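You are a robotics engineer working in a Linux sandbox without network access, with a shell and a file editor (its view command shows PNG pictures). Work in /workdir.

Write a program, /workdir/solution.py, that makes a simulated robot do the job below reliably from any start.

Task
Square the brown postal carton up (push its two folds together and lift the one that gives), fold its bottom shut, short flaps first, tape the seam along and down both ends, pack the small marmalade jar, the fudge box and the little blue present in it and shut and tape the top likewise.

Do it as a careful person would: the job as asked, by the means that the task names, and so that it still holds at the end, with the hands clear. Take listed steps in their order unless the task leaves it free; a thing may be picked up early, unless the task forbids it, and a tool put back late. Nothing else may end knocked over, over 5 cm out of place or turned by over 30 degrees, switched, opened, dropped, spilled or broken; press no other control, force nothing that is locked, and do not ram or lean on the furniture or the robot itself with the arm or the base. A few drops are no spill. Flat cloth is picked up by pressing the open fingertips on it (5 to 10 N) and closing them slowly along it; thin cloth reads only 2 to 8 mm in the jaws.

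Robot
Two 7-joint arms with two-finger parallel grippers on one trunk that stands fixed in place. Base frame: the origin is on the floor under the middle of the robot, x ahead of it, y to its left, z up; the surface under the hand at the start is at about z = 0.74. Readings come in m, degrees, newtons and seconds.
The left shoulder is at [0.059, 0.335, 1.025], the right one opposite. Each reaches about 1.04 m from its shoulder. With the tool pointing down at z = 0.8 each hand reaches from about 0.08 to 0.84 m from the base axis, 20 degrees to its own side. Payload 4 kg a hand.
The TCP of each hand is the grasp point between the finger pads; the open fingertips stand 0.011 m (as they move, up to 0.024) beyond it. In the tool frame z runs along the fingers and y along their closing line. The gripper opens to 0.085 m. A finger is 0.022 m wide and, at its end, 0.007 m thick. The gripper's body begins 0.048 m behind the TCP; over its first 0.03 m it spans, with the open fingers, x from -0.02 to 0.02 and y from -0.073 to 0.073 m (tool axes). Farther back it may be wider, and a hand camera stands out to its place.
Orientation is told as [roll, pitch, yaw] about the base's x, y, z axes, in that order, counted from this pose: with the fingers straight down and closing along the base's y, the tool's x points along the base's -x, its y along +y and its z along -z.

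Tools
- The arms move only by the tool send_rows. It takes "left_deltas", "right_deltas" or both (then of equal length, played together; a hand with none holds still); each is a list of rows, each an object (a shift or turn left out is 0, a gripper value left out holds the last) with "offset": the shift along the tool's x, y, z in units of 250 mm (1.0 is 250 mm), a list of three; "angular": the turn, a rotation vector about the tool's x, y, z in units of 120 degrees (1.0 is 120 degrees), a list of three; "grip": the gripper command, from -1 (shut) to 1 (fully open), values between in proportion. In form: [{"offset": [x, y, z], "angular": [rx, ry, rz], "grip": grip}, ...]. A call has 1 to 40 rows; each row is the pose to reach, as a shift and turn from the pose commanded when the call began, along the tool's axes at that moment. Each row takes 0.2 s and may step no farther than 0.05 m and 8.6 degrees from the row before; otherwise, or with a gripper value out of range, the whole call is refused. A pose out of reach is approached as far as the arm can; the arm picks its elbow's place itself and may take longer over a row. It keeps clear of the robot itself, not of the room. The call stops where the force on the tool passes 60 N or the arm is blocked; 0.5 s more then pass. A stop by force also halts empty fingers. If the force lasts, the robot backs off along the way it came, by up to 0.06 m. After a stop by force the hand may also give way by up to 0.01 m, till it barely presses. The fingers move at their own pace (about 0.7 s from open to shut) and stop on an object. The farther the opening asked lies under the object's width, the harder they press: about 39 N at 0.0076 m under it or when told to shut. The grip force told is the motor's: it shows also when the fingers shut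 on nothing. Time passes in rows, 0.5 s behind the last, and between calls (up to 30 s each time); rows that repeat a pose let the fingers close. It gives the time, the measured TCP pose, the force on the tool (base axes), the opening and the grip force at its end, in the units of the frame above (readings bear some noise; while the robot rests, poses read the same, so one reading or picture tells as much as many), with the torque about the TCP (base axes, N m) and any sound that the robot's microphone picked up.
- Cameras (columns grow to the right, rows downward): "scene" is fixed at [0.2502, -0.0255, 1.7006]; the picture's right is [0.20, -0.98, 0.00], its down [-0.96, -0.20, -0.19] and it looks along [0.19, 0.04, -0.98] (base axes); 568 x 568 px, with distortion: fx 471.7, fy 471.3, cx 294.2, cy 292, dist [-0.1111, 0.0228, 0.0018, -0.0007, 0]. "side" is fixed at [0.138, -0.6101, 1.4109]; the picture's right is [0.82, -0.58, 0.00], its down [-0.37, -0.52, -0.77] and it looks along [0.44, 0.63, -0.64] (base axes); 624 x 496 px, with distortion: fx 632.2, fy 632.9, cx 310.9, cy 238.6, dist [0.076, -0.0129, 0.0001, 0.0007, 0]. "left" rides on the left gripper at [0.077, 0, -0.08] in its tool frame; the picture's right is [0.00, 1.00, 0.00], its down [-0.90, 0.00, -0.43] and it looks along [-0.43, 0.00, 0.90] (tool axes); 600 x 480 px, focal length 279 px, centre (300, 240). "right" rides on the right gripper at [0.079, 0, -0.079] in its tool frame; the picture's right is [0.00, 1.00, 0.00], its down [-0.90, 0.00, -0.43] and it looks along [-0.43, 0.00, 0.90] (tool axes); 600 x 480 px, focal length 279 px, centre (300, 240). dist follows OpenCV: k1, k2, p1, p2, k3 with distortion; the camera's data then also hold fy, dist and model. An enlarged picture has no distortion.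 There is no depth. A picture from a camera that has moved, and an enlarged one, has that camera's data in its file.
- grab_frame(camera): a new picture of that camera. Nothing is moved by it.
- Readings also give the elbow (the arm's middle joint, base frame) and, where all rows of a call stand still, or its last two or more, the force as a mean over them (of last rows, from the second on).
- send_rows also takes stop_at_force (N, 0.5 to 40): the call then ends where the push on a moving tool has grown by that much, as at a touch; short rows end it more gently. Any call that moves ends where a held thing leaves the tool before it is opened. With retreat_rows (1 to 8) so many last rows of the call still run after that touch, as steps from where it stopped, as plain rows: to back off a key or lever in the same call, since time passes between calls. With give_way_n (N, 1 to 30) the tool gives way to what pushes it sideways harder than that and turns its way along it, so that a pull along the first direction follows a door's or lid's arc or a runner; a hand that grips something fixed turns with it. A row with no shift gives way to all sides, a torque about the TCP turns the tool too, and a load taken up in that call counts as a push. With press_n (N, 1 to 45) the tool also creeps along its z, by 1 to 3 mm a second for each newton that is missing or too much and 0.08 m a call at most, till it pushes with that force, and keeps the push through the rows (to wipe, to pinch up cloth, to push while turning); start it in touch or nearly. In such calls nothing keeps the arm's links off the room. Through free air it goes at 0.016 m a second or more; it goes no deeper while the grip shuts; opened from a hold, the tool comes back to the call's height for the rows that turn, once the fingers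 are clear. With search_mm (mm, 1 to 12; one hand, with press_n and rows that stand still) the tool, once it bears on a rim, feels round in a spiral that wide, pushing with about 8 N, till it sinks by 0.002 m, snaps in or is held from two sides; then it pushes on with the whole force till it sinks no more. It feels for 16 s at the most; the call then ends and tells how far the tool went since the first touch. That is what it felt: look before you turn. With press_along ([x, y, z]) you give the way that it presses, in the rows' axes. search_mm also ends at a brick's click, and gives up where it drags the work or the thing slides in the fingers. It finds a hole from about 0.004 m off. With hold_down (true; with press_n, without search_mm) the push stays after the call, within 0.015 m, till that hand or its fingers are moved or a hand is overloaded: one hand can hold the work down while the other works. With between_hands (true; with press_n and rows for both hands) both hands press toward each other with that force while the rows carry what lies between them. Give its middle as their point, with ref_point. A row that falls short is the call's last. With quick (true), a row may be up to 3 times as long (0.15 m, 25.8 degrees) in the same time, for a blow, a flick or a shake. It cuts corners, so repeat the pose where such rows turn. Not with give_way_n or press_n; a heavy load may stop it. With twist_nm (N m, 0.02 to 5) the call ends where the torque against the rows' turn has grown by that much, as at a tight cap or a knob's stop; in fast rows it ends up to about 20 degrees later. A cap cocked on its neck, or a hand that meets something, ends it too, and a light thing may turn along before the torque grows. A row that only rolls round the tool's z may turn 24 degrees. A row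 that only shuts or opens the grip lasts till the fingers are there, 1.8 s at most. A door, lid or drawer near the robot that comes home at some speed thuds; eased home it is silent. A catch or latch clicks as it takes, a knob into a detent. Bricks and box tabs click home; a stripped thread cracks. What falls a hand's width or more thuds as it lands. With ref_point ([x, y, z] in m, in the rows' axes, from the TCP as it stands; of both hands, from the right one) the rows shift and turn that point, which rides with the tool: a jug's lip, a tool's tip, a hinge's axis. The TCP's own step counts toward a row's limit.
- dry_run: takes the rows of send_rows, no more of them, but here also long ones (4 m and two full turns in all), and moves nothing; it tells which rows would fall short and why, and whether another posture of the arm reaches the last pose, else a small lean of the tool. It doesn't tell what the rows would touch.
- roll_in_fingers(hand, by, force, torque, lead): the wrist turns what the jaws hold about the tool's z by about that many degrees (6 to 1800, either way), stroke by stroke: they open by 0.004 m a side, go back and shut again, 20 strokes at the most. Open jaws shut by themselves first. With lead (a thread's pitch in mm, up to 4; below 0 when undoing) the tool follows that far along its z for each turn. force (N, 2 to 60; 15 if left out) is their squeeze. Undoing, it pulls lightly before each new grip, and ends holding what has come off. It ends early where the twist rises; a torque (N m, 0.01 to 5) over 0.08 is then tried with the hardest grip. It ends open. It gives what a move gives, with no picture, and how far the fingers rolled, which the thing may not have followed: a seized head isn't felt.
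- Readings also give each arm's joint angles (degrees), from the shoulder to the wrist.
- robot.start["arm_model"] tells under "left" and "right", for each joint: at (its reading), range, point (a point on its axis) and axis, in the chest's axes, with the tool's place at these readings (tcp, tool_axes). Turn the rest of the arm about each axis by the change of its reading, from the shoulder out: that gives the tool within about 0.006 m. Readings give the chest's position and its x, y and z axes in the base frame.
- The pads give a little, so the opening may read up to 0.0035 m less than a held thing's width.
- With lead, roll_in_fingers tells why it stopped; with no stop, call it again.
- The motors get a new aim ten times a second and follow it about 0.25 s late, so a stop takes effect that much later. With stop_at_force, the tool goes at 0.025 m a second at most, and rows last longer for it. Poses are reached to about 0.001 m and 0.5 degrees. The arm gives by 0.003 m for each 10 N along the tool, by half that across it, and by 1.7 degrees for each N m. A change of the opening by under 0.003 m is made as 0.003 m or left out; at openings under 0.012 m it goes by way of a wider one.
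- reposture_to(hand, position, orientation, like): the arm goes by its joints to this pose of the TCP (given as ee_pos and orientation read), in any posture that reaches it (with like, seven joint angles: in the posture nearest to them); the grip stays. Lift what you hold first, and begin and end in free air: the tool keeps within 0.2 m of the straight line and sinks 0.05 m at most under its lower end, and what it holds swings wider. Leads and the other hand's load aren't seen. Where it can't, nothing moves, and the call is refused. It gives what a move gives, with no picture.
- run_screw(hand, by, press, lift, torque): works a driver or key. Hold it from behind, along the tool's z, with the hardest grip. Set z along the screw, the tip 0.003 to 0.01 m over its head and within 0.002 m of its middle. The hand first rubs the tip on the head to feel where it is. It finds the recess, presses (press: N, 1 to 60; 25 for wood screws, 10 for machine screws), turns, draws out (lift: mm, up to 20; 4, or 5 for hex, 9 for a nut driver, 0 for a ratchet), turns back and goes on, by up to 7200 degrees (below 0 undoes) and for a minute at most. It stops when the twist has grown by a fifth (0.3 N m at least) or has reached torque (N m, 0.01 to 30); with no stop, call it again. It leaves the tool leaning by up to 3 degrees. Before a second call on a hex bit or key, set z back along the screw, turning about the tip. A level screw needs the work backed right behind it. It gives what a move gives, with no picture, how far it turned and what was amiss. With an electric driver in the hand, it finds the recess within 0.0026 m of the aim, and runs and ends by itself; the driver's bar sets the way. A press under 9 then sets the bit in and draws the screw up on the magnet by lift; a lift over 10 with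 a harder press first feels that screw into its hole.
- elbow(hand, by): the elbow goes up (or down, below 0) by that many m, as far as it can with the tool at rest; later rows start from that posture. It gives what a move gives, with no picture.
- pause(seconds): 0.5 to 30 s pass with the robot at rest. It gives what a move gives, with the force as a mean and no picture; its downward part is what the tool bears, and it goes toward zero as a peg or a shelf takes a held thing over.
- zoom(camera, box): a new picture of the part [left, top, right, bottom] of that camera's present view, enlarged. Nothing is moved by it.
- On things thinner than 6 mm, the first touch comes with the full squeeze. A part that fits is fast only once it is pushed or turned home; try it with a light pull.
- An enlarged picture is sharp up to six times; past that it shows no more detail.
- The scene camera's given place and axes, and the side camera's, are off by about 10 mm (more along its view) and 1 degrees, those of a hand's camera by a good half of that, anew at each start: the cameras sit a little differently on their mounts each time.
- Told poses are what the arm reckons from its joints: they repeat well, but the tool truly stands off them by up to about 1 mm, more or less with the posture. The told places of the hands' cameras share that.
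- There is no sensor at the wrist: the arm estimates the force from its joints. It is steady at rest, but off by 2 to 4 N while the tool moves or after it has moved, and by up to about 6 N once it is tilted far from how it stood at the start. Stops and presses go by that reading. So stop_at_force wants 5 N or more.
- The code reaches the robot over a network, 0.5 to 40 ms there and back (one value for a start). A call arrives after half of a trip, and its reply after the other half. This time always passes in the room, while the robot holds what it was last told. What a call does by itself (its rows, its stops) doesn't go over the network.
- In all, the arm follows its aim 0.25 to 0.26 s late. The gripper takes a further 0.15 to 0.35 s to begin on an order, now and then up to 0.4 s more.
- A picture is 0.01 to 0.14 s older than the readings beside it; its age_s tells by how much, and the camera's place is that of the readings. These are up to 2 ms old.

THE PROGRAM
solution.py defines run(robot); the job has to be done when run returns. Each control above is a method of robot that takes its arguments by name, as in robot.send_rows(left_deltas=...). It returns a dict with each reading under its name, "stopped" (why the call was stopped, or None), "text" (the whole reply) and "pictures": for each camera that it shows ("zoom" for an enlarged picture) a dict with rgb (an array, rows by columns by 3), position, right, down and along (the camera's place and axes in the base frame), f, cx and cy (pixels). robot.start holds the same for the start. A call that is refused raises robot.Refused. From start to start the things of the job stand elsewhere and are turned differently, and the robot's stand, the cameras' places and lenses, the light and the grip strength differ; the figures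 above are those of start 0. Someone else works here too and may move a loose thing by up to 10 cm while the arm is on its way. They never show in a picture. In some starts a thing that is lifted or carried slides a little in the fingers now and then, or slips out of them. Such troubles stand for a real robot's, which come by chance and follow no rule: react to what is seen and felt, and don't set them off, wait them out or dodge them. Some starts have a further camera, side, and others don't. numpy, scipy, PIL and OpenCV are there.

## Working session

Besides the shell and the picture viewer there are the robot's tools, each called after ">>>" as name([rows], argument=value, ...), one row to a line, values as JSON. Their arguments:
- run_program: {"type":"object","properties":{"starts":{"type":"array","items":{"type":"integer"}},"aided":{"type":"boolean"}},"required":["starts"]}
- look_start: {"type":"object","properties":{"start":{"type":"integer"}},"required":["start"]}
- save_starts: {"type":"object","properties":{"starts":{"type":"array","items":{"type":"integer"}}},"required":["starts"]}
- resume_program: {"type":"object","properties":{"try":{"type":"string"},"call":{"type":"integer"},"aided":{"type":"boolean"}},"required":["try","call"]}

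Start 0 reads:
clock: 0.0
left_ee_pos: [0.4947, 0.2245, 1.05]
left_orientation: [-0.1, 0.0, -0.1]
left_wrist_force: [0.0, 0.0, 0.0]
left_torque: [0.0, 0.0, 0.0]
left_opening: 0.0852
left_finger_force: 0.0
left_joint angles: [-11.9, 23.8, -38.6, 81.1, 14.7, 80.2, 153.3]
left_elbow: [0.221, 0.3711, 1.4111]
right_ee_pos: [0.4414, -0.1299, 1.068]
right_orientation: [0.1, -0.1, 0.0]
right_wrist_force: [0.0, 0.0, 0.0]
right_torque: [0.0, 0.0, 0.0]
right_opening: 0.0852
right_finger_force: 0.0
right_joint angles: [-0.4, 21.2, -41.0, 81.7, 13.9, 82.1, 139.4]
right_elbow: [0.2082, -0.338, 1.4189]
chest position: [-0.0001, 0.0, 1.0247]
chest axes: [[1.0, 0.0, 0.0], [0.0, 1.0, 0.0], [0.0, 0.0, 1.0]]
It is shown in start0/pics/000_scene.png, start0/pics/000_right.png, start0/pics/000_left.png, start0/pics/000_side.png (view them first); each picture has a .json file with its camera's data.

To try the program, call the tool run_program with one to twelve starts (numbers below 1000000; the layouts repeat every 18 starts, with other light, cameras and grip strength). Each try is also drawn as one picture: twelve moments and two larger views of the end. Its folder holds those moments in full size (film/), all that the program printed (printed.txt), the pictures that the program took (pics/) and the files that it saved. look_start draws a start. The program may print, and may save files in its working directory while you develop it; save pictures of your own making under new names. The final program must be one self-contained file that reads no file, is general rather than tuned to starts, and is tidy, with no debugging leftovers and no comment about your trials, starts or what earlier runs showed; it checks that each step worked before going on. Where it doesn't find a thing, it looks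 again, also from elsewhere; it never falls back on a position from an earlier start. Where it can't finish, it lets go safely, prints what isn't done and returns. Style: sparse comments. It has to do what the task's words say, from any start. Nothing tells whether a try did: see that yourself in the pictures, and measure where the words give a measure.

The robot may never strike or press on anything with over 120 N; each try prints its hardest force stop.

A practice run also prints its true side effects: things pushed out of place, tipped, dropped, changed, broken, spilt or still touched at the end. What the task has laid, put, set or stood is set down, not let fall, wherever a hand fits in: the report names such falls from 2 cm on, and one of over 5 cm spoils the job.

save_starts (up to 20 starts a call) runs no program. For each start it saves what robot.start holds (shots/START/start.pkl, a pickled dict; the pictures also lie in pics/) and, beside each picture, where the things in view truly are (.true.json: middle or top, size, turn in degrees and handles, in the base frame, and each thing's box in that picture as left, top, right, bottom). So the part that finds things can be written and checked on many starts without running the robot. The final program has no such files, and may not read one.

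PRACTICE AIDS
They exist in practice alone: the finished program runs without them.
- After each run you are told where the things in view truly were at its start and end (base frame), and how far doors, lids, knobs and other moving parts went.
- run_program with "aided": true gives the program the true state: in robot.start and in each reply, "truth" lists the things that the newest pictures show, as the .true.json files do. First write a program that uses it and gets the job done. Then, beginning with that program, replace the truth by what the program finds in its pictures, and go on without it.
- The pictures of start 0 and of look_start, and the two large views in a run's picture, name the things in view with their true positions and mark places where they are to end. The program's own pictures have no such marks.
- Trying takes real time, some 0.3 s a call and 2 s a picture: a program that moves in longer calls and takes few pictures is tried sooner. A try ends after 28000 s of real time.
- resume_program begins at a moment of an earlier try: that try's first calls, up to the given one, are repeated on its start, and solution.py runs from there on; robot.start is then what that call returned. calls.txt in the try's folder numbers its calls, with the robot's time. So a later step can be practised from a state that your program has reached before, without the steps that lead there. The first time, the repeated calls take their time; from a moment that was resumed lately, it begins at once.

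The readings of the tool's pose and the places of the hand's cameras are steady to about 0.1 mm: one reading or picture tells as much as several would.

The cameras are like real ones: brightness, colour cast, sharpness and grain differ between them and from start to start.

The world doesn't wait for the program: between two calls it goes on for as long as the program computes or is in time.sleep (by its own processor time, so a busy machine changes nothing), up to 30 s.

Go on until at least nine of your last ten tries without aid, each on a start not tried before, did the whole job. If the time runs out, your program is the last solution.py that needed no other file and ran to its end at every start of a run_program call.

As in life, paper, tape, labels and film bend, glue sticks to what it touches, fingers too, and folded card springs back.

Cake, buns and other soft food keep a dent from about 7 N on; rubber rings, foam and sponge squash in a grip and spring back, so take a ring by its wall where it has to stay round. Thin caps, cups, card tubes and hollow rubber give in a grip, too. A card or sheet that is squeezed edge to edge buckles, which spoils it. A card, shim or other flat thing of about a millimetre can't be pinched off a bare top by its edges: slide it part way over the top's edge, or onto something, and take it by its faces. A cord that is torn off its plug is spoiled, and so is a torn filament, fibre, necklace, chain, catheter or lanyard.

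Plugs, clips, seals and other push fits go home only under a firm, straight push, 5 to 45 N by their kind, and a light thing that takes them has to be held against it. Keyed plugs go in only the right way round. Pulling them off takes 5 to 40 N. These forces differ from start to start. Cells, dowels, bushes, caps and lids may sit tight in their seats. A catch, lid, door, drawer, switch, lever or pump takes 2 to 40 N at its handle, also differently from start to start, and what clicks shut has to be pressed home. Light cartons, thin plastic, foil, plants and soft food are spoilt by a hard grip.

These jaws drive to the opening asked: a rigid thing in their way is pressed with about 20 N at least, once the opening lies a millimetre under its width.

```bash
cd /workdir; ls -laR . | head -50; cat start0/pics/*.json; nproc; free -g; python3 -V
```

```text
.:
total 16
drwxr-xr-x  4 agent agent 4096 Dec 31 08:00 .
drwxr-xr-x 22 root  root  4096 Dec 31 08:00 ..
drwxr-xr-x  2 agent agent 4096 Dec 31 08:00 pics
drwxr-xr-x  3 agent agent 4096 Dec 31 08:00 start0

./pics:
total 8
drwxr-xr-x 2 agent agent 4096 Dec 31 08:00 .
drwxr-xr-x 4 agent agent 4096 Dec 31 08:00 ..

./start0:
total 12
drwxr-xr-x 3 agent agent 4096 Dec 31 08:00 .
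drwxr-xr-x 4 agent agent 4096 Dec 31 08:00 ..
drwxr-xr-x 2 agent agent 4096 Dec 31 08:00 pics

./start0/pics:
total 1736
drwxr-xr-x 2 agent agent   4096 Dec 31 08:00 .
drwxr-xr-x 3 agent agent   4096 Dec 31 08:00 ..
-rw-r--r-- 1 agent agent    196 Jan  1  1970 000_left.json
-rw-r--r-- 1 agent agent 365200 Jan  1  1970 000_left.png
-rw-r--r-- 1 agent agent    192 Jan  1  1970 000_right.json
-rw-r--r-- 1 agent agent 409583 Jan  1  1970 000_right.png
-rw-r--r-- 1 agent agent    278 Jan  1  1970 000_scene.json
-rw-r--r-- 1 agent agent 478726 Jan  1  1970 000_scene.png
-rw-r--r-- 1 agent agent    270 Jan  1  1970 000_side.json
-rw-r--r-- 1 agent agent 491740 Jan  1  1970 000_side.png
{"position": [0.4175, 0.2237, 1.1299], "right": [0.0038, 1.0, -0.002], "down": [0.9034, -0.0026, 0.4286], "along": [0.4286, -0.0034, -0.9034], "f": 279.0, "cx": 300.0, "cy": 240.0, "age_s": 0.039}{"position": [0.3623, -0.1293, 1.1478], "right": [0.0028, 1.0, 0.0013], "down": [0.9029, -0.0031, 0.43], "along": [0.43, -0.0001, -0.9029], "f": 279.0, "cx": 300.0, "cy": 240.0, "age_s": 0.02}{"position": [0.2502, -0.0255, 1.7006], "right": [0.1994, -0.9799, 0.0], "down": [-0.9615, -0.1957, -0.1932], "along": [0.1893, 0.0385, -0.9812], "f": 471.7, "cx": 294.2, "cy": 292.0, "fy": 471.3, "dist": [-0.1111, 0.0228, 0.0018, -0.0007, 0], "model": "radial", "age_s": 0.018}{"position": [0.138, -0.6101, 1.4109], "right": [0.8167, -0.577, 0.0], "down": [-0.3682, -0.5211, -0.77], "along": [0.4443, 0.6289, -0.638], "f": 632.2, "cx": 310.9, "cy": 238.6, "fy": 632.9, "dist": [0.076, -0.0129, 0.0001, 0.0007, 0], "model": "radial", "age_s": 0.04}2
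               total        used        free      shared  buff/cache   available
Mem:               3           0           3           0           0           3
Swap:              0           0           0
Python 3.13.15
```

View /workdir/start0/pics/000_scene.png

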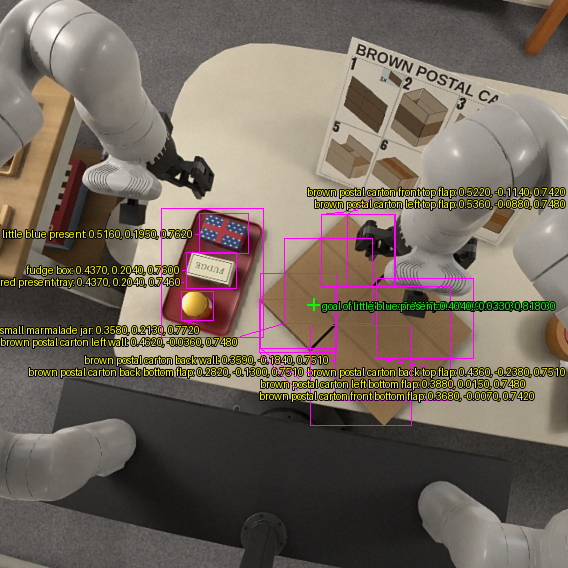

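View /workdir/start0/pics/000_side.png

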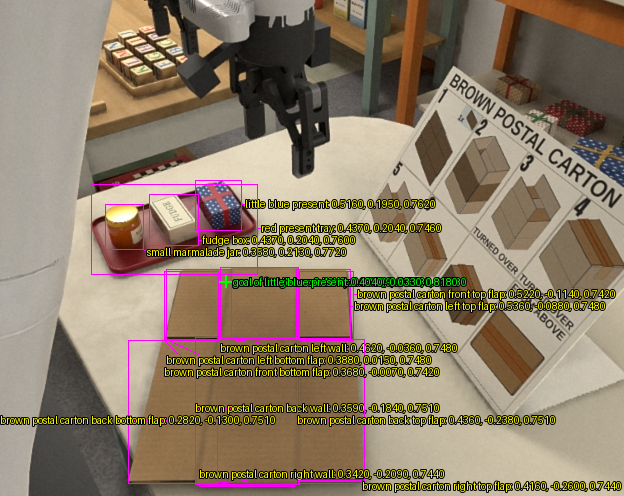

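View /workdir/start0/pics/000_left.png

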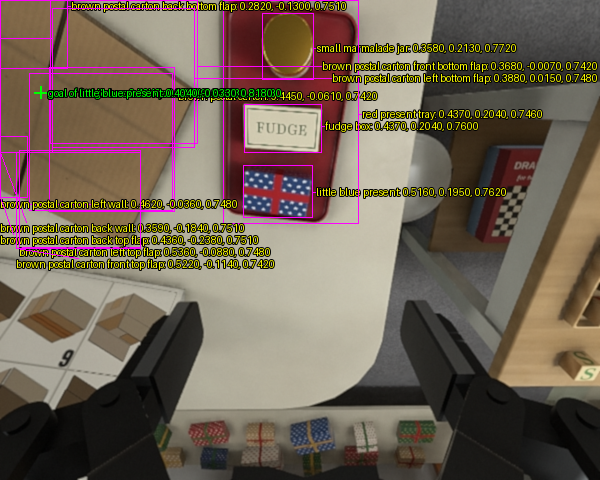

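View /workdir/start0/pics/000_right.png

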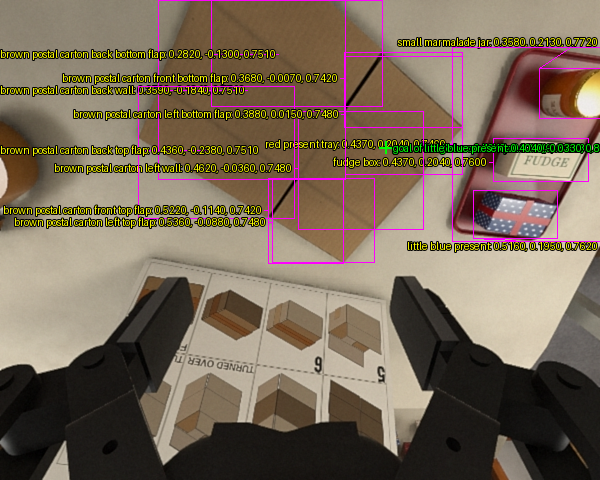

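>>> save_starts(starts=[0,1,2,3,4,5,6,7,8,9,10,11,12,13,14,15,16,17])

```text
shots/0: start.pkl, pics/000_scene.true.json, pics/000_right.true.json, pics/000_left.true.json, pics/000_side.true.json
shots/1: start.pkl, pics/000_scene.true.json, pics/000_right.true.json, pics/000_left.true.json, pics/000_side.true.json
shots/2: start.pkl, pics/000_scene.true.json, pics/000_right.true.json, pics/000_left.true.json, pics/000_side.true.json
shots/3: start.pkl, pics/000_scene.true.json, pics/000_right.true.json, pics/000_left.true.json, pics/000_side.true.json
shots/4: start.pkl, pics/000_scene.true.json, pics/000_right.true.json, pics/000_left.true.json, pics/000_side.true.json
shots/5: start.pkl, pics/000_scene.true.json, pics/000_right.true.json, pics/000_left.true.json, pics/000_side.true.json
shots/6: start.pkl, pics/000_scene.true.json, pics/000_right.true.json, pics/000_left.true.json, pics/000_side.true.json
shots/7: start.pkl, pics/000_scene.true.json, pics/000_right.true.json, pics/000_left.true.json, pics/000_side.true.json
shots/8: start.pkl, pics/000_scene.true.json, pics/000_right.true.json, pics/000_left.true.json, pics/000_side.true.json
shots/9: start.pkl, pics/000_scene.true.json, pics/000_right.true.json, pics/000_left.true.json, pics/000_side.true.json
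shots/10: start.pkl, pics/000_scene.true.json, pics/000_right.true.json, pics/000_left.true.json, pics/000_side.true.json
shots/11: start.pkl, pics/000_scene.true.json, pics/000_right.true.json, pics/000_left.true.json, pics/000_side.true.json
shots/12: start.pkl, pics/000_scene.true.json, pics/000_right.true.json, pics/000_left.true.json, pics/000_side.true.json
shots/13: start.pkl, pics/000_scene.true.json, pics/000_right.true.json, pics/000_left.true.json, pics/000_side.true.json
shots/14: start.pkl, pics/000_scene.true.json, pics/000_right.true.json, pics/000_left.true.json, pics/000_side.true.json
shots/15: start.pkl, pics/000_scene.true.json, pics/000_right.true.json, pics/000_left.true.json, pics/000_side.true.json
shots/16: start.pkl, pics/000_scene.true.json, pics/000_right.true.json, pics/000_left.true.json, pics/000_side.true.json
shots/17: start.pkl, pics/000_scene.true.json, pics/000_right.true.json, pics/000_left.true.json, pics/000_side.true.json
```

```bash
cd /workdir; ls shots/0 shots/0/pics; python3 -c "
import json,pickle
for c in ['scene','side','right']:
    d=json.load(open('shots/0/pics/000_%s.true.json'%c))
    print(c,type(d))
    if c=='scene':
      for t in (d if isinstance(d,list) else d.items()): print(t)
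s=pickle.load(open('shots/0/start.pkl','rb'))
for k,v in s.items():
    if k!='pictures': print(k,v)
print(s['pictures'].keys(), s['pictures']['scene'].keys())
"
```

```text
shots/0:
pics
start.pkl

shots/0/pics:
000_left.json
000_left.png
000_left.true.json
000_right.json
000_right.png
000_right.true.json
000_scene.json
000_scene.png
000_scene.true.json
000_side.json
000_side.png
000_side.true.json
scene <class 'dict'>
('time_s', 0.0)
('things', [{'name': 'brown postal carton', 'centre': [0.445, -0.061, 0.742], 'size': [0.21, 0.111, 0.004], 'yaw': -125.0, 'tilt': 0, 'foot_top_z': [0.74, 0.743]}, {'name': 'small marmalade jar', 'centre': [0.358, 0.213, 0.772], 'size': [0.052, 0.052, 0.057], 'yaw': 83.0, 'tilt': 0, 'foot_top_z': [0.744, 0.801], 'box': [181, 291, 213, 320]}, {'name': 'brown postal carton inside', 'top': [0.404, -0.033, 0.818], 'size': [0.198, 0.138], 'yaw': -125.0}, {'name': 'fudge box', 'centre': [0.437, 0.204, 0.76], 'size': [0.09, 0.048, 0.032], 'yaw': 86.0, 'tilt': 0, 'foot_top_z': [0.744, 0.776], 'box': [186, 252, 236, 288]}, {'name': 'little blue present', 'centre': [0.516, 0.195, 0.762], 'size': [0.085, 0.052, 0.036], 'yaw': 81.0, 'tilt': 0, 'foot_top_z': [0.744, 0.78], 'box': [199, 213, 248, 253]}, {'name': 'red present tray', 'centre': [0.437, 0.204, 0.746], 'size': [0.15, 0.25, 0.012], 'yaw': 83.0, 'tilt': 0, 'foot_top_z': [0.74, 0.752], 'box': [161, 208, 263, 337]}, {'name': 'brown postal carton back wall', 'centre': [0.359, -0.184, 0.751], 'moves': 'turns', 'axis': [-0.82, 0.57, 0.0], 'pivot': [0.299, -0.27, 0.749], 'now': 178.0, 'shut_open': [90.0, 0.0], 'box': [335, 286, 450, 400]}, {'name': 'brown postal carton left wall', 'centre': [0.462, -0.036, 0.748], 'moves': 'turns', 'axis': [-0.82, 0.57, 0.0], 'pivot': [0.419, -0.098, 0.749], 'now':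 2.0, 'shut_open': [90.0, 0.0], 'box': [284, 238, 372, 323]}, {'name': 'brown postal carton back top flap', 'centre': [0.436, -0.238, 0.751], 'handles': [[0.46, -0.255, 0.751]], 'moves': 'turns', 'axis': [0.57, 0.82, 0.0], 'pivot': [0.405, -0.216, 0.751], 'now': 0.0, 'shut_open': [90.0, 0.0], 'box': [376, 278, 473, 358]}, {'name': 'brown postal carton left top flap', 'centre': [0.536, -0.088, 0.748], 'handles': [[0.56, -0.105, 0.748]], 'moves': 'turns', 'axis': [0.57, 0.82, -0.03], 'pivot': [0.504, -0.066, 0.748], 'now': 0.0, 'shut_open': [90.0, 0.0], 'box': [321, 214, 394, 286]}, {'name': 'brown postal carton front top flap', 'centre': [0.522, -0.114, 0.742], 'handles': [[0.546, -0.132, 0.742]], 'moves': 'turns', 'axis': [-0.57, -0.82, 0.0], 'pivot': [0.49, -0.093, 0.742], 'now': 0.0, 'shut_open': [90.0, 0.0], 'box': [347, 214, 395, 287]}, {'name': 'brown postal carton right wall', 'centre': [0.342, -0.209, 0.744], 'moves': 'turns', 'axis': [-0.82, 0.57, 0.0], 'pivot': [0.385, -0.147, 0.743], 'now': 2.0, 'shut_open': [90.0, 0.0]}, {'name': 'brown postal carton right top flap', 'centre': [0.416, -0.26, 0.744], 'handles': [[0.44, -0.277, 0.744]], 'moves': 'turns', 'axis': [-0.57, -0.82, 0.03], 'pivot': [0.384, -0.238, 0.744], 'now': -0.0, 'shut_open': [90.0, 0.0]}, {'name': 'brown postal carton back bottom flap', 'centre': [0.282, -0.13, 0.751], 'handles': [[0.238, -0.141, 0.751]], 'moves': 'turns', 'axis': [-0.57, -0.82, 0.0], 'pivot': [0.313, -0.152, 0.751], 'now': 0.0, 'shut_open': [90.0, 0.0], 'box': [310, 325, 411, 425]}, {'name': 'brown postal carton left bottom flap', 'centre': [0.388, 0.015, 0.748], 'handles': [[0.35, 0.013, 0.749]], 'moves': 'turns', 'axis': [-0.57, -0.82, 0.03], 'pivot': [0.419, -0.007, 0.748], 'now': 0.0, 'shut_open': [90.0, 0.0], 'box': [260,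 273, 336, 348]}, {'name': 'brown postal carton front bottom flap', 'centre': [0.368, -0.007, 0.742], 'handles': [[0.363, 0.038, 0.742]], 'moves': 'turns', 'axis': [0.57, 0.82, 0.0], 'pivot': [0.399, -0.029, 0.742], 'now': 0.0, 'shut_open': [90.0, 0.0], 'box': [259, 299, 336, 352]}])
side <class 'dict'>
right <class 'dict'>
stopped None
text clock: 0.0
left_ee_pos: [0.4947, 0.2245, 1.05]
left_orientation: [-0.1, 0.0, -0.1]
left_wrist_force: [0.0, 0.0, 0.0]
left_torque: [0.0, 0.0, 0.0]
left_opening: 0.0852
left_finger_force: 0.0
left_joint angles: [-11.9, 23.8, -38.6, 81.1, 14.7, 80.2, 153.3]
left_elbow: [0.221, 0.3711, 1.4111]
right_ee_pos: [0.4414, -0.1299, 1.068]
right_orientation: [0.1, -0.1, 0.0]
right_wrist_force: [0.0, 0.0, 0.0]
right_torque: [0.0, 0.0, 0.0]
right_opening: 0.0852
right_finger_force: 0.0
right_joint angles: [-0.4, 21.2, -41.0, 81.7, 13.9, 82.1, 139.4]
right_elbow: [0.2082, -0.338, 1.4189]
chest position: [-0.0001, 0.0, 1.0247]
chest axes: [[1.0, 0.0, 0.0], [0.0, 1.0, 0.0], [0.0, 0.0, 1.0]]
clock 0.0
left_ee_pos [0.4947, 0.2245, 1.05]
left_orientation [-0.1, 0.0, -0.1]
left_wrist_force [0.0, 0.0, 0.0]
left_torque [0.0, 0.0, 0.0]
left_opening 0.0852
left_finger_force 0.0
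left_joint angles [-11.9, 23.8, -38.6, 81.1, 14.7, 80.2, 153.3]
left_elbow [0.221, 0.3711, 1.4111]
right_ee_pos [0.4414, -0.1299, 1.068]
right_orientation [0.1, -0.1, 0.0]
right_wrist_force [0.0, 0.0, 0.0]
right_torque [0.0, 0.0, 0.0]
right_opening 0.0852
right_finger_force 0.0
right_joint angles [-0.4, 21.2, -41.0, 81.7, 13.9, 82.1, 139.4]
right_elbow [0.2082, -0.338, 1.4189]
chest position [-0.0001, 0.0, 1.0247]
chest axes [[1.0, 0.0, 0.0], [0.0, 1.0, 0.0], [0.0, 0.0, 1.0]]
arm_model {'left': {'at': [-11.89, 23.79, -38.61, 81.13, 14.7, 80.16, 153.27], 'range': [[-175.0, 175.0], [-126.0, 126.0], [-175.0, 175.0], [2.0, 145.0], [-175.0, 175.0], [-117.0, 117.0], [-175.0, 175.0]], 'point': [[0.06, 0.33, -0.1284], [0.0589, 0.3353, 0.0], [0.1406, 0.359, 0.1925], [0.2211, 0.3708, 0.3866], [0.4018, 0.2725, 0.3527], [0.4949, 0.2252, 0.3347], [0.4948, 0.2247, 0.1673]], 'axis': [[0.0, 0.0, -1.0], [-0.206, 0.9785, 0.0], [0.3947, 0.0831, 0.9151], [0.3978, 0.8823, -0.2517], [0.8792, -0.445, -0.1702], [0.4513, 0.8924, -0.0016], [-0.0001, -0.0018, -1.0]], 'slides': [False, False, False, False, False, False, False], 'tcp': [0.4948, 0.2245, 0.0252], 'tool_axes': [[-1.0, 0.0017, 0.0001], [0.0017, 1.0, -0.0018], [-0.0001, -0.0018, -1.0]]}, 'right': {'at': [-0.39, 21.24, -41.04, 81.68, 13.87, 82.11, 139.39], 'range': [[-175.0, 175.0], [-126.0, 126.0], [-175.0, 175.0], [2.0, 145.0], [-175.0, 175.0], [-117.0, 117.0], [-175.0, 175.0]], 'point': [[0.06, -0.33, -0.1284], [0.06, -0.3354, 0.0], [0.1361, -0.3423, 0.1961], [0.2085, -0.338, 0.3937], [0.3614, -0.1988, 0.367], [0.441, -0.1304, 0.3526], [0.4411, -0.13, 0.1852]], 'axis': [[0.0, 0.0, 1.0], [0.0069, 1.0, 0.0], [-0.3622, 0.0025, -0.9321], [-0.6068, 0.7585, 0.2378], [-0.7525, -0.6445, 0.1354], [-0.6505, 0.7595, 0.0003], [-0.0012, -0.0015, 1.0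]], 'slides': [False, False, False, False, False, False, False], 'tcp': [0.4413, -0.1298, 0.0431], 'tool_axes': [[-1.0, 0.0006, -0.0012], [0.0006, 1.0, 0.0015], [0.0012, 0.0015, -1.0]]}}
dict_keys(['scene', 'right', 'left', 'side']) dict_keys(['position', 'right', 'down', 'along', 'f', 'cx', 'cy', 'fy', 'dist', 'model', 'age_s', 'rgb'])
```

```bash
cd /workdir; mkdir -p v; python3 -c "
from PIL import Image
for k in range(2):
    W=Image.new('RGB',(3*560,3*560))
    for i in range(9):
        im=Image.open('shots/%d/pics/000_scene.png'%(k*9+i)); print(im.size)
        W.paste(im.resize((560,560)),((i%3)*560,(i//3)*560))
    W.save('v/all%d.jpg'%k,quality=90)
"; pip list 2>/dev/null
```

```text
(568, 568)
(568, 568)
(568, 568)
(568, 568)
(568, 568)
(568, 568)
(568, 568)
(568, 568)
(568, 568)
(568, 568)
(568, 568)
(568, 568)
(568, 568)
(568, 568)
(568, 568)
(568, 568)
(568, 568)
(568, 568)
```

View /workdir/v/all0.jpg

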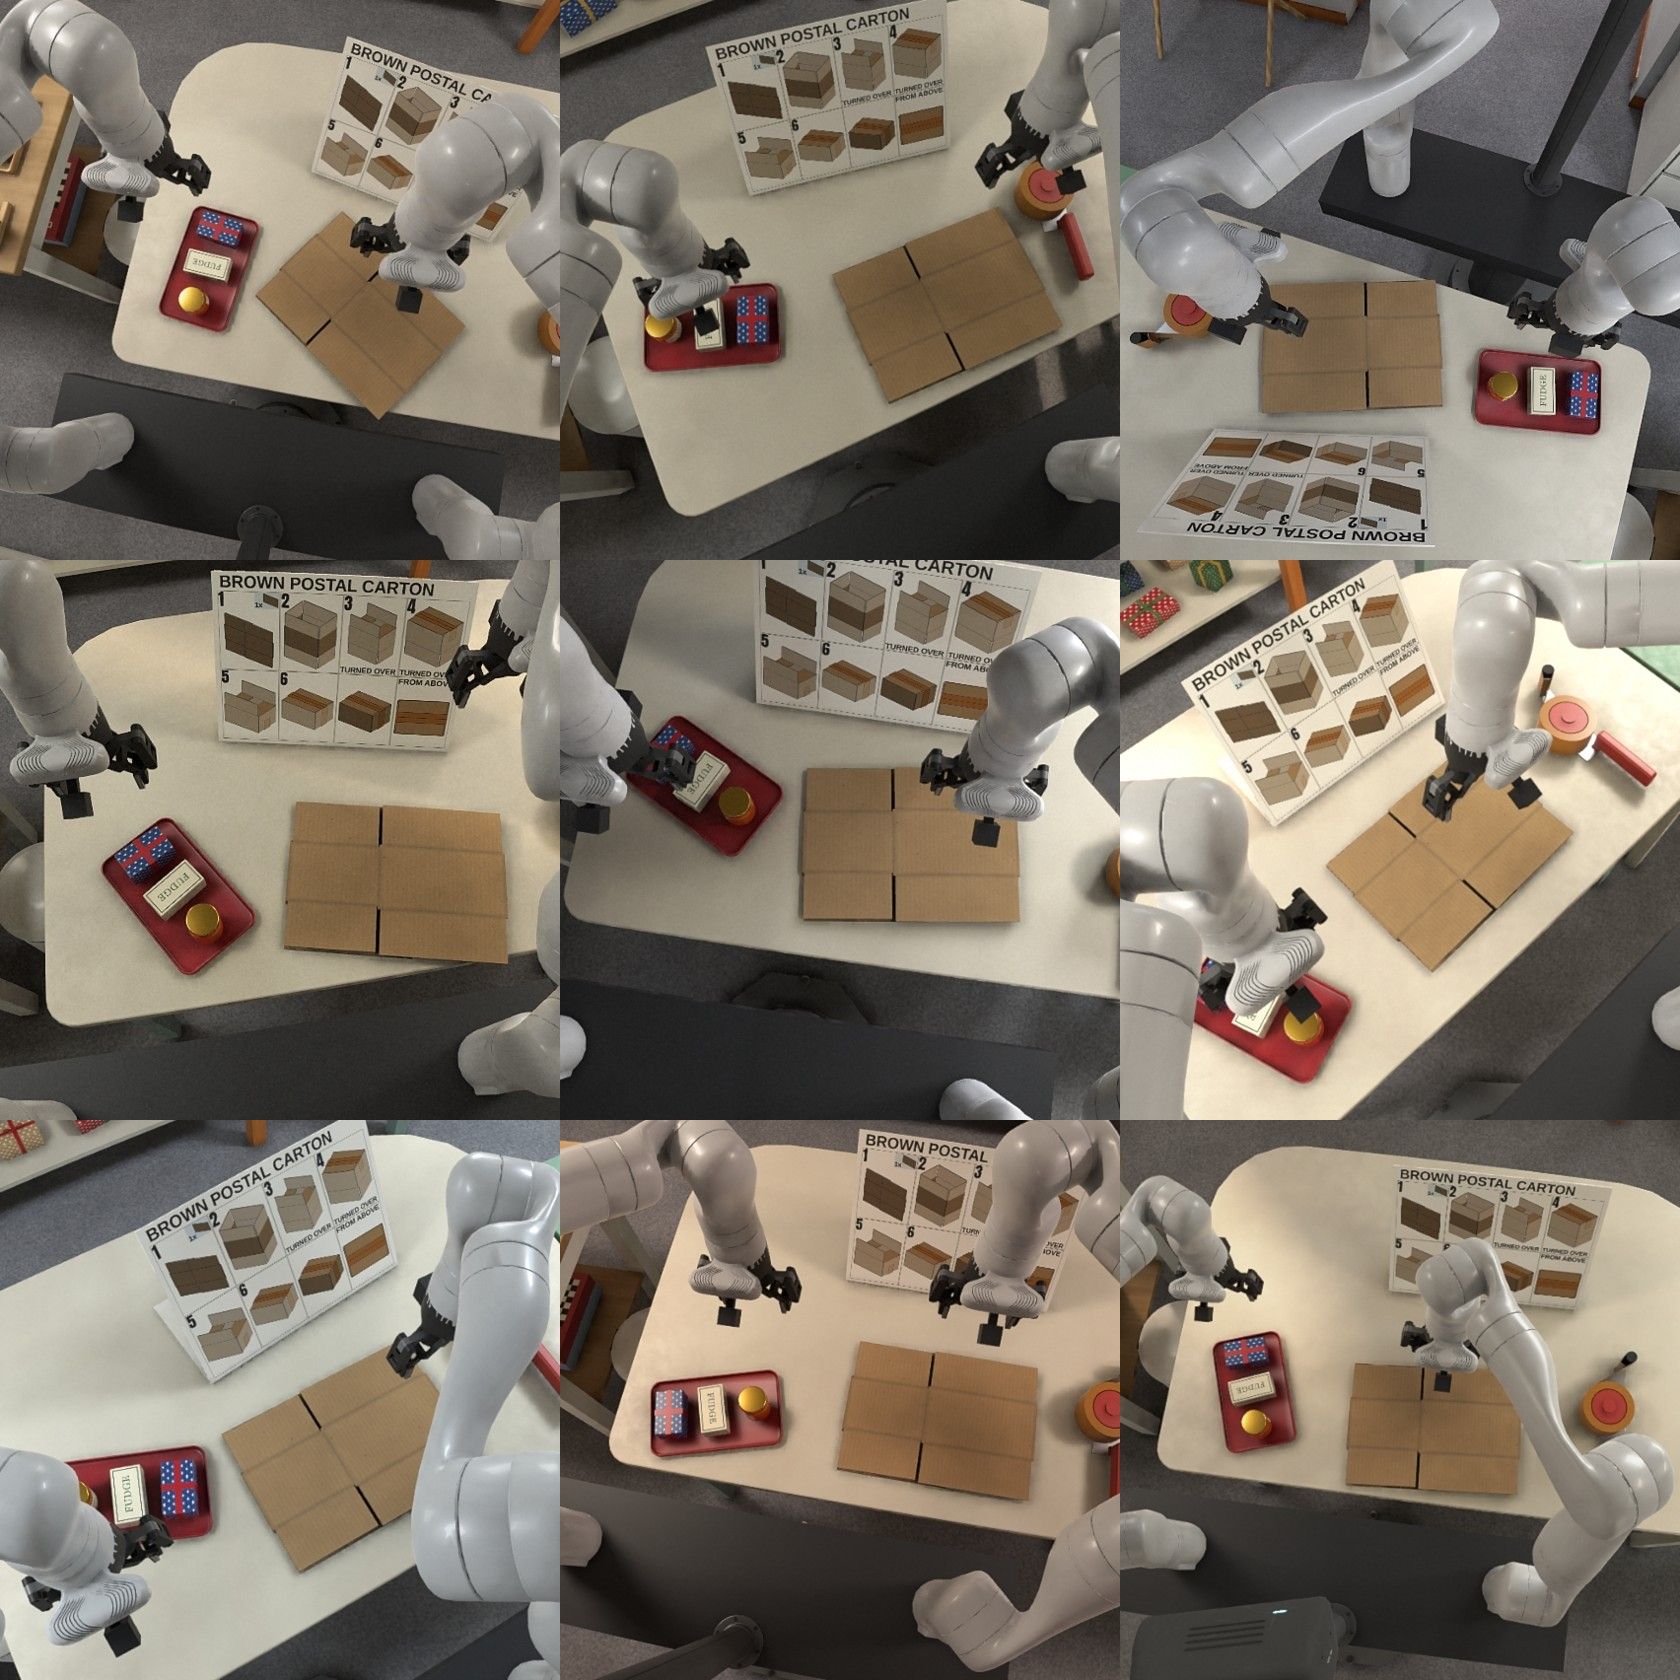

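View /workdir/v/all1.jpg

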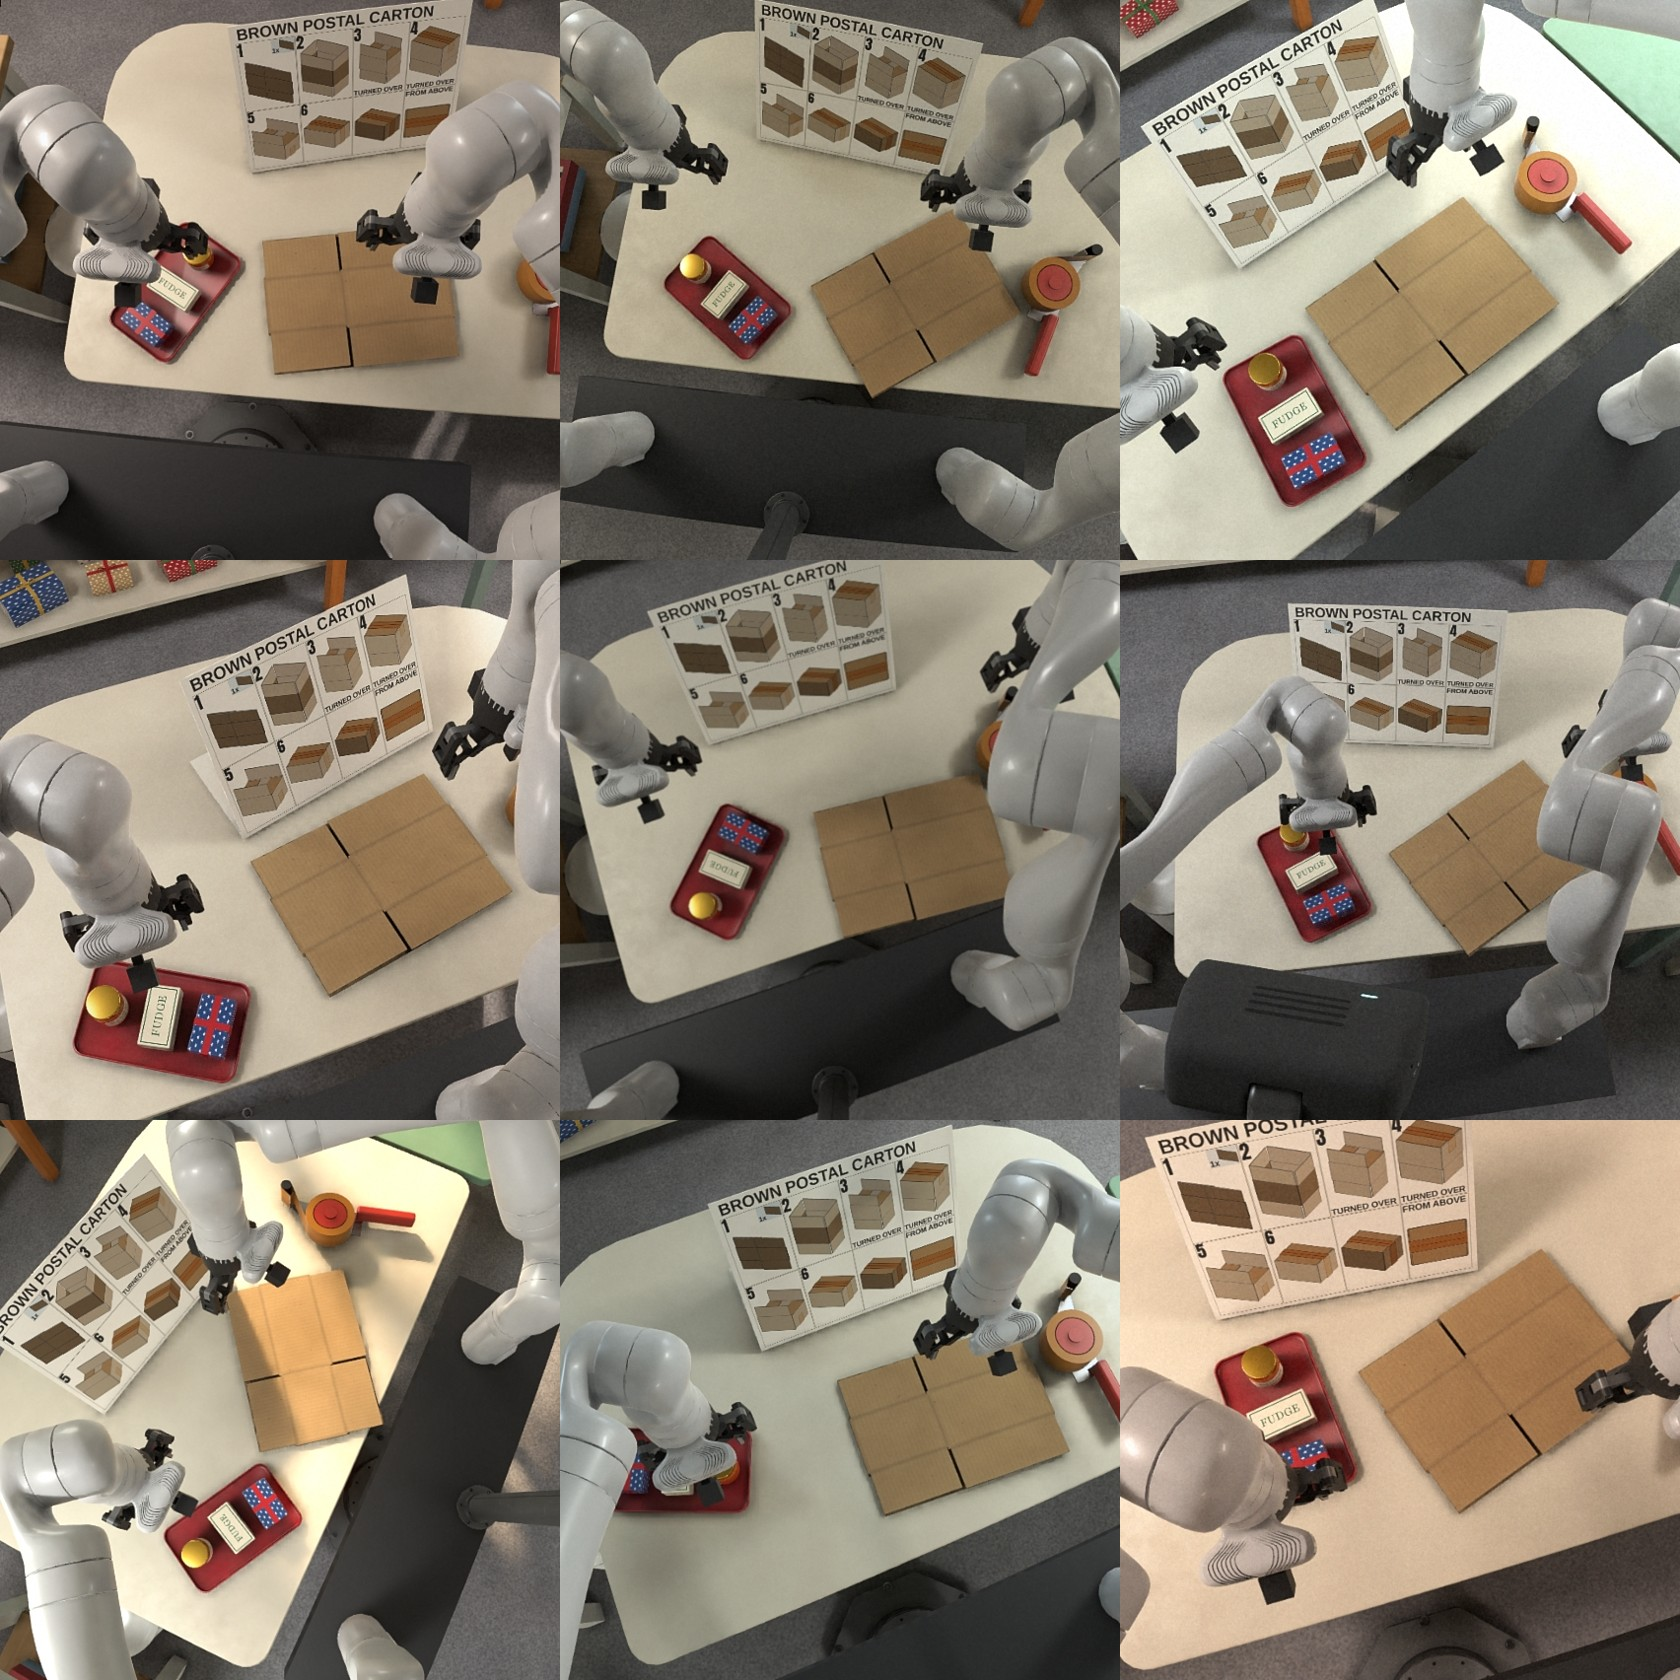

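```bash
cd /workdir; cat > tl.py <<'E'
import json,pickle,glob
def truth(s):
    T={}
    for f in sorted(glob.glob('shots/%d/pics/*.true.json'%s)):
        d=json.load(open(f))
        for t in d['things']: T[t['name']]=t
    return T
E
python3 -c "
from tl import *
names=set()
for s in range(18):
    T=truth(s); names|=set(T)
print(names)
for s in range(18):
    T=truth(s)
    o=str(s)
    for n in T:
        if n in('brown postal carton','red present tray') or 'tape' in n:
            o+=' | %s %s %s'%(n[:6],T[n].get('centre'),T[n].get('yaw'))
    print(o, T['brown postal carton']['size'],T['brown postal carton inside']['size'])
T=truth(11)
for n in T:
    if 'carton' not in n or 'right' in n: print(T[n])
for s in range(18):
    T=truth(s); print([T[n]['size'] for n in ['small marmalade jar','fudge box','little blue present']], [ T[n]['size'] for n in T if 'tape' in n])
"
```

```text
{'brown postal carton left wall', 'brown postal carton left bottom flap', 'brown postal carton left top flap', 'brown postal carton right bottom flap', 'brown postal carton right wall', 'fudge box', 'red present tray', 'small marmalade jar', 'brown postal carton front bottom flap', 'little blue present', 'brown postal carton right top flap', 'brown postal carton back bottom flap', 'brown postal carton', 'red tape gun', 'brown postal carton inside', 'brown postal carton front top flap', 'brown postal carton back top flap', 'brown postal carton back wall', 'carton leaflet'}
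0 | brown  [0.445, -0.061, 0.742] -125.0 | red pr [0.437, 0.204, 0.746] 83.0 [0.21, 0.111, 0.004] [0.198, 0.138]
1 | brown  [0.425, -0.196, 0.742] -92.0 | red pr [0.558, 0.146, 0.746] -20.0 | red ta [0.498, -0.543, 0.769] -13.0 [0.21, 0.111, 0.004] [0.198, 0.138]
2 | brown  [0.416, -0.205, 0.742] -69.0 | red pr [0.413, 0.112, 0.746] -167.0 [0.21, 0.111, 0.004] [0.198, 0.138]
3 | brown  [0.384, -0.184, 0.742] -104.0 | red pr [0.4, 0.105, 0.746] 122.0 | red ta [0.393, -0.651, 0.769] 15.0 [0.21, 0.111, 0.004] [0.198, 0.138]
4 | brown  [0.459, -0.113, 0.742] -82.0 | red pr [0.52, 0.176, 0.746] 152.0 | red ta [0.437, -0.584, 0.769] 0.0 [0.21, 0.111, 0.004] [0.198, 0.138]
5 | brown  [0.517, -0.19, 0.742] -88.0 | red pr [0.518, 0.141, 0.746] 111.0 | red ta [0.52, -0.61, 0.769] 0.0 [0.21, 0.111, 0.004] [0.198, 0.138]
6 | brown  [0.518, -0.213, 0.742] -90.0 | red ta [0.544, -0.638, 0.769] 2.0 | red pr [0.619, 0.066, 0.746] -21.0 [0.21, 0.111, 0.004] [0.198, 0.138]
7 | brown  [0.4, -0.215, 0.742] -90.0 | red pr [0.336, 0.134, 0.746] -164.0 [0.21, 0.111, 0.004] [0.198, 0.138]
8 | brown  [0.364, -0.075, 0.742] -86.0 | red pr [0.399, 0.242, 0.746] 109.0 [0.21, 0.111, 0.004] [0.198, 0.138]
9 | brown  [0.452, -0.157, 0.742] -80.0 | red pr [0.448, 0.125, 0.746] -121.0 [0.21, 0.111, 0.004] [0.198, 0.138]
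10 | brown  [0.352, -0.153, 0.742] -55.0 | red pr [0.36, 0.176, 0.746] -35.0 [0.21, 0.111, 0.004] [0.198, 0.138]
11 | brown  [0.4, -0.115, 0.742] -90.0 | red pr [0.387, 0.108, 0.746] -97.0 [0.21, 0.111, 0.004] [0.198, 0.138]
12 | brown  [0.434, -0.282, 0.742] -80.0 | red pr [0.339, 0.048, 0.746] -29.0 | red ta [0.433, -0.675, 0.769] -4.0 [0.21, 0.111, 0.004] [0.198, 0.138]
13 | brown  [0.333, -0.223, 0.742] -95.0 | red ta [0.431, -0.559, 0.769] 1.0 | red pr [0.414, 0.068, 0.746] 46.0 [0.21, 0.111, 0.004] [0.198, 0.138]
14 | brown  [0.361, -0.257, 0.742] -60.0 | red pr [0.396, 0.05, 0.746] -69.0 | red ta [0.448, -0.627, 0.769] 15.0 [0.21, 0.111, 0.004] [0.198, 0.138]
15 | brown  [0.354, -0.076, 0.742] -52.0 | red pr [0.378, 0.243, 0.746] -29.0 | red ta [0.445, -0.465, 0.769] 18.0 [0.21, 0.111, 0.004] [0.198, 0.138]
16 | brown  [0.469, -0.112, 0.742] -94.0 | red pr [0.557, 0.301, 0.746] 158.0 [0.21, 0.111, 0.004] [0.198, 0.138]
17 | brown  [0.56, -0.154, 0.742] -71.0 | red pr [0.608, 0.111, 0.746] -84.0 | red ta [0.529, -0.506, 0.769] -27.0 [0.21, 0.111, 0.004] [0.198, 0.138]
{'name': 'small marmalade jar', 'centre': [0.466, 0.098, 0.772], 'size': [0.052, 0.052, 0.057], 'yaw': -97.0, 'tilt': 0, 'foot_top_z': [0.744, 0.801], 'box': [289, 159, 314, 195]}
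{'name': 'fudge box', 'centre': [0.387, 0.108, 0.76], 'size': [0.09, 0.048, 0.032], 'yaw': -94.0, 'tilt': 0, 'foot_top_z': [0.744, 0.776], 'box': [248, 165, 280, 207]}
{'name': 'little blue present', 'centre': [0.308, 0.118, 0.762], 'size': [0.085, 0.052, 0.036], 'yaw': -99.0, 'tilt': 0, 'foot_top_z': [0.744, 0.78], 'box': [211, 169, 240, 211]}
{'name': 'brown postal carton right top flap', 'centre': [0.49, -0.295, 0.744], 'handles': [[0.52, -0.295, 0.744]], 'moves': 'turns', 'axis': [0.0, -1.0, 0.03], 'pivot': [0.452, -0.295, 0.744], 'now': -0.0, 'shut_open': [90.0, 0.0], 'box': [383, 353, 422, 366]}
{'name': 'brown postal carton right wall', 'centre': [0.4, -0.295, 0.744], 'moves': 'turns', 'axis': [-1.0, 0.0, 0.0], 'pivot': [0.4, -0.22, 0.743], 'now': 2.0, 'shut_open': [90.0, 0.0], 'box': [320, 367, 381, 386]}
{'name': 'red present tray', 'centre': [0.387, 0.108, 0.746], 'size': [0.15, 0.25, 0.012], 'yaw': -97.0, 'tilt': 0, 'foot_top_z': [0.74, 0.752], 'box': [203, 161, 328, 224]}
{'name': 'brown postal carton right bottom flap', 'centre': [0.31, -0.295, 0.744], 'handles': [[0.28, -0.271, 0.744]], 'moves': 'turns', 'axis': [0.0, 1.0, -0.03], 'pivot': [0.348, -0.295, 0.744], 'now': -0.0, 'shut_open': [90.0, 0.0], 'box': [275, 383, 318, 397]}
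[[0.052, 0.052, 0.057], [0.09, 0.048, 0.032], [0.085, 0.052, 0.036]] []
[[0.052, 0.052, 0.057], [0.09, 0.048, 0.032], [0.085, 0.052, 0.036]] [[0.307, 0.125, 0.058]]
[[0.052, 0.052, 0.057], [0.09, 0.048, 0.032], [0.085, 0.052, 0.036]] []
[[0.052, 0.052, 0.057], [0.09, 0.048, 0.032], [0.085, 0.052, 0.036]] [[0.307, 0.125, 0.058]]
[[0.052, 0.052, 0.057], [0.09, 0.048, 0.032], [0.085, 0.052, 0.036]] [[0.307, 0.125, 0.058]]
[[0.052, 0.052, 0.057], [0.09, 0.048, 0.032], [0.085, 0.052, 0.036]] [[0.307, 0.125, 0.058]]
[[0.052, 0.052, 0.057], [0.09, 0.048, 0.032], [0.085, 0.052, 0.036]] [[0.307, 0.125, 0.058]]
[[0.052, 0.052, 0.057], [0.09, 0.048, 0.032], [0.085, 0.052, 0.036]] []
[[0.052, 0.052, 0.057], [0.09, 0.048, 0.032], [0.085, 0.052, 0.036]] []
[[0.052, 0.052, 0.057], [0.09, 0.048, 0.032], [0.085, 0.052, 0.036]] []
[[0.052, 0.052, 0.057], [0.09, 0.048, 0.032], [0.085, 0.052, 0.036]] []
[[0.052, 0.052, 0.057], [0.09, 0.048, 0.032], [0.085, 0.052, 0.036]] []
[[0.052, 0.052, 0.057], [0.09, 0.048, 0.032], [0.085, 0.052, 0.036]] [[0.307, 0.125, 0.058]]
[[0.052, 0.052, 0.057], [0.09, 0.048, 0.032], [0.085, 0.052, 0.036]] [[0.307, 0.125, 0.058]]
[[0.052, 0.052, 0.057], [0.09, 0.048, 0.032], [0.085, 0.052, 0.036]] [[0.307, 0.125, 0.058]]
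[[0.052, 0.052, 0.057], [0.09, 0.048, 0.032], [0.085, 0.052, 0.036]] [[0.307, 0.125, 0.058]]
[[0.052, 0.052, 0.057], [0.09, 0.048, 0.032], [0.085, 0.052, 0.036]] []
[[0.052, 0.052, 0.057], [0.09, 0.048, 0.032], [0.085, 0.052, 0.036]] [[0.307, 0.125, 0.058]]
```

>>> look_start(start=11)

```text
clock: 0.0
left_ee_pos: [0.4264, 0.1717, 1.0615]
left_orientation: [0.0, 0.0, 0.1]
left_wrist_force: [0.0, 0.0, 0.0]
left_torque: [0.0, 0.0, 0.0]
left_opening: 0.0852
left_finger_force: 0.0
left_joint angles: [2.6, 14.5, -26.8, 88.6, 6.6, 78.5, 150.0]
left_elbow: [0.1628, 0.332, 1.4329]
right_ee_pos: [0.4842, -0.2477, 1.0461]
right_orientation: [0.0, 0.0, 0.0]
right_wrist_force: [0.0, 0.0, 0.0]
right_torque: [0.0, 0.0, 0.0]
right_opening: 0.0852
right_finger_force: 0.1
right_joint angles: [-26.6, 27.6, -58.9, 84.3, 23.6, 81.3, 147.0]
right_elbow: [0.2261, -0.422, 1.4]
chest position: [0.0001, 0.0, 1.0246]
chest axes: [[1.0, 0.0004, 0.0], [-0.0004, 1.0, 0.0], [0.0, 0.0, 1.0]]
pictures: runs/002_start11/pics/000_scene.png, runs/002_start11/pics/000_right.png, runs/002_start11/pics/000_left.png, runs/002_start11/pics/000_side.png
```

```bash
cd /workdir; mkdir -p src; cat > src/base.py <<'E'
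import numpy as np
import cv2
from scipy.spatial.transform import Rotation as Rot

DOWN = np.diag([-1.0, 1.0, -1.0])
X, Y, Z = np.eye(3)
HANDS = ("left", "right")


def vec(*a):
    return np.array(a, float)


def unit(v):
    return np.asarray(v, float) / np.linalg.norm(v)


def turn(axis, deg):
    return Rot.from_rotvec(unit(axis) * np.radians(deg)).as_matrix()


def pose(p=(0, 0, 0), R=np.eye(3)):
    T = np.eye(4)
    T[:3, :3], T[:3, 3] = R, p
    return T


def blend(A, B, t):
    w = Rot.from_matrix(B[:3, :3] @ A[:3, :3].T).as_rotvec()
    return pose(A[:3, 3] + t * (B[:3, 3] - A[:3, 3]), Rot.from_rotvec(w * t).as_matrix() @ A[:3, :3])


def gap(A, B):
    return (np.linalg.norm(A[:3, 3] - B[:3, 3]),
            np.degrees(Rot.from_matrix(B[:3, :3] @ A[:3, :3].T).magnitude()))


class Bot:
    def __init__(self, robot):
        self.robot = robot
        self.last = robot.start
        self.cmd = {h: self.measured(h) for h in HANDS}

    def measured(self, h):
        R = Rot.from_euler("xyz", self.last[h + "_orientation"], degrees=True).as_matrix() @ DOWN
        return pose(self.last[h + "_ee_pos"], R)

    def force(self, h):
        return np.array(self.last[h + "_wrist_force"])

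    def rows(self, h, path, grip=None):
        inv = np.linalg.inv(self.cmd[h])
        out = []
        for T in path:
            D = inv @ T
            row = {"offset": (D[:3, 3] / 0.25).tolist(),
                   "angular": (np.degrees(Rot.from_matrix(D[:3, :3]).as_rotvec()) / 120).tolist()}
            if grip is not None:
                row["grip"] = float(np.clip(grip / 0.085 * 2 - 1, -1, 1))
            out.append(row)
        return out

    def move(self, left=None, right=None, step=0.04, deg=8.0, grip={}, **kw):
        ways = {h: ([w] if isinstance(w, np.ndarray) else list(w)) for h, w in zip(HANDS, (left, right)) if w is not None}
        paths = {h: [] for h in ways}
        at = dict(self.cmd)
        for k in range(len(next(iter(ways.values())))):
            gaps = [gap(at[h], ways[h][k]) for h in ways]
            n = max(1, int(np.ceil(max(max(d / step, a / deg) for d, a in gaps) - 1e-6)))
            for h in ways:
                paths[h] += [blend(at[h], ways[h][k], (i + 1) / n) for i in range(n)]
                at[h] = ways[h][k]
        total = len(next(iter(paths.values())))
        i = 0
        while i < total:
            j = i + 1
            while j < min(total, i + 40) and all(gap(self.cmd[h], paths[h][j])[1] < 170 for h in ways):
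                j += 1
            args = {h + "_deltas": self.rows(h, paths[h][i:j], grip.get(h)) for h in ways}
            self.last = self.robot.send_rows(**args, **kw)
            for h in ways:
                self.cmd[h] = self.measured(h) if self.last["stopped"] else paths[h][j - 1]
            if self.last["stopped"]:
                print("stopped:", self.last["stopped"])
                break
            i = j
        return self.last
E
cat > src/x1.py <<'E'

def run(robot):
    import os,time
    print(os.getcwd(), os.listdir('.'), dir(robot))
    b=Bot(robot)
    t=time.time()
    r=b.move(left=pose((0.40,0.45,1.1),DOWN), right=pose((0.50,-0.50,1.0),DOWN))
    print(r['text'], list(r), list(r['pictures']), time.time()-t)
    for t_ in r.get('truth',[]): print(t_)
    t=time.time()
    r=robot.grab_frame(camera='right'); print(r['text'], time.time()-t)
    for t_ in r.get('truth',[]): print(t_)
    r=robot.zoom(camera='scene',box=[10,0,310,290]); print(r['text'])
    r=robot.zoom(camera='scene',box=[150,0,310,200])
    r=b.move(right=pose((0.50,-0.50,0.87),DOWN)); print(r['text'])
    r=robot.grab_frame(camera='right')
    r=b.move(right=pose((0.50,-0.50,0.87),DOWN),grip={'right':0}); print(r['text'])
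    r=robot.grab_frame(camera='right')
    r=robot.dry_run(right_deltas=[{"offset":[-3,0,0]}]); print(r)
E
cat src/base.py src/x1.py > solution.py
```

```text
(no output)
```

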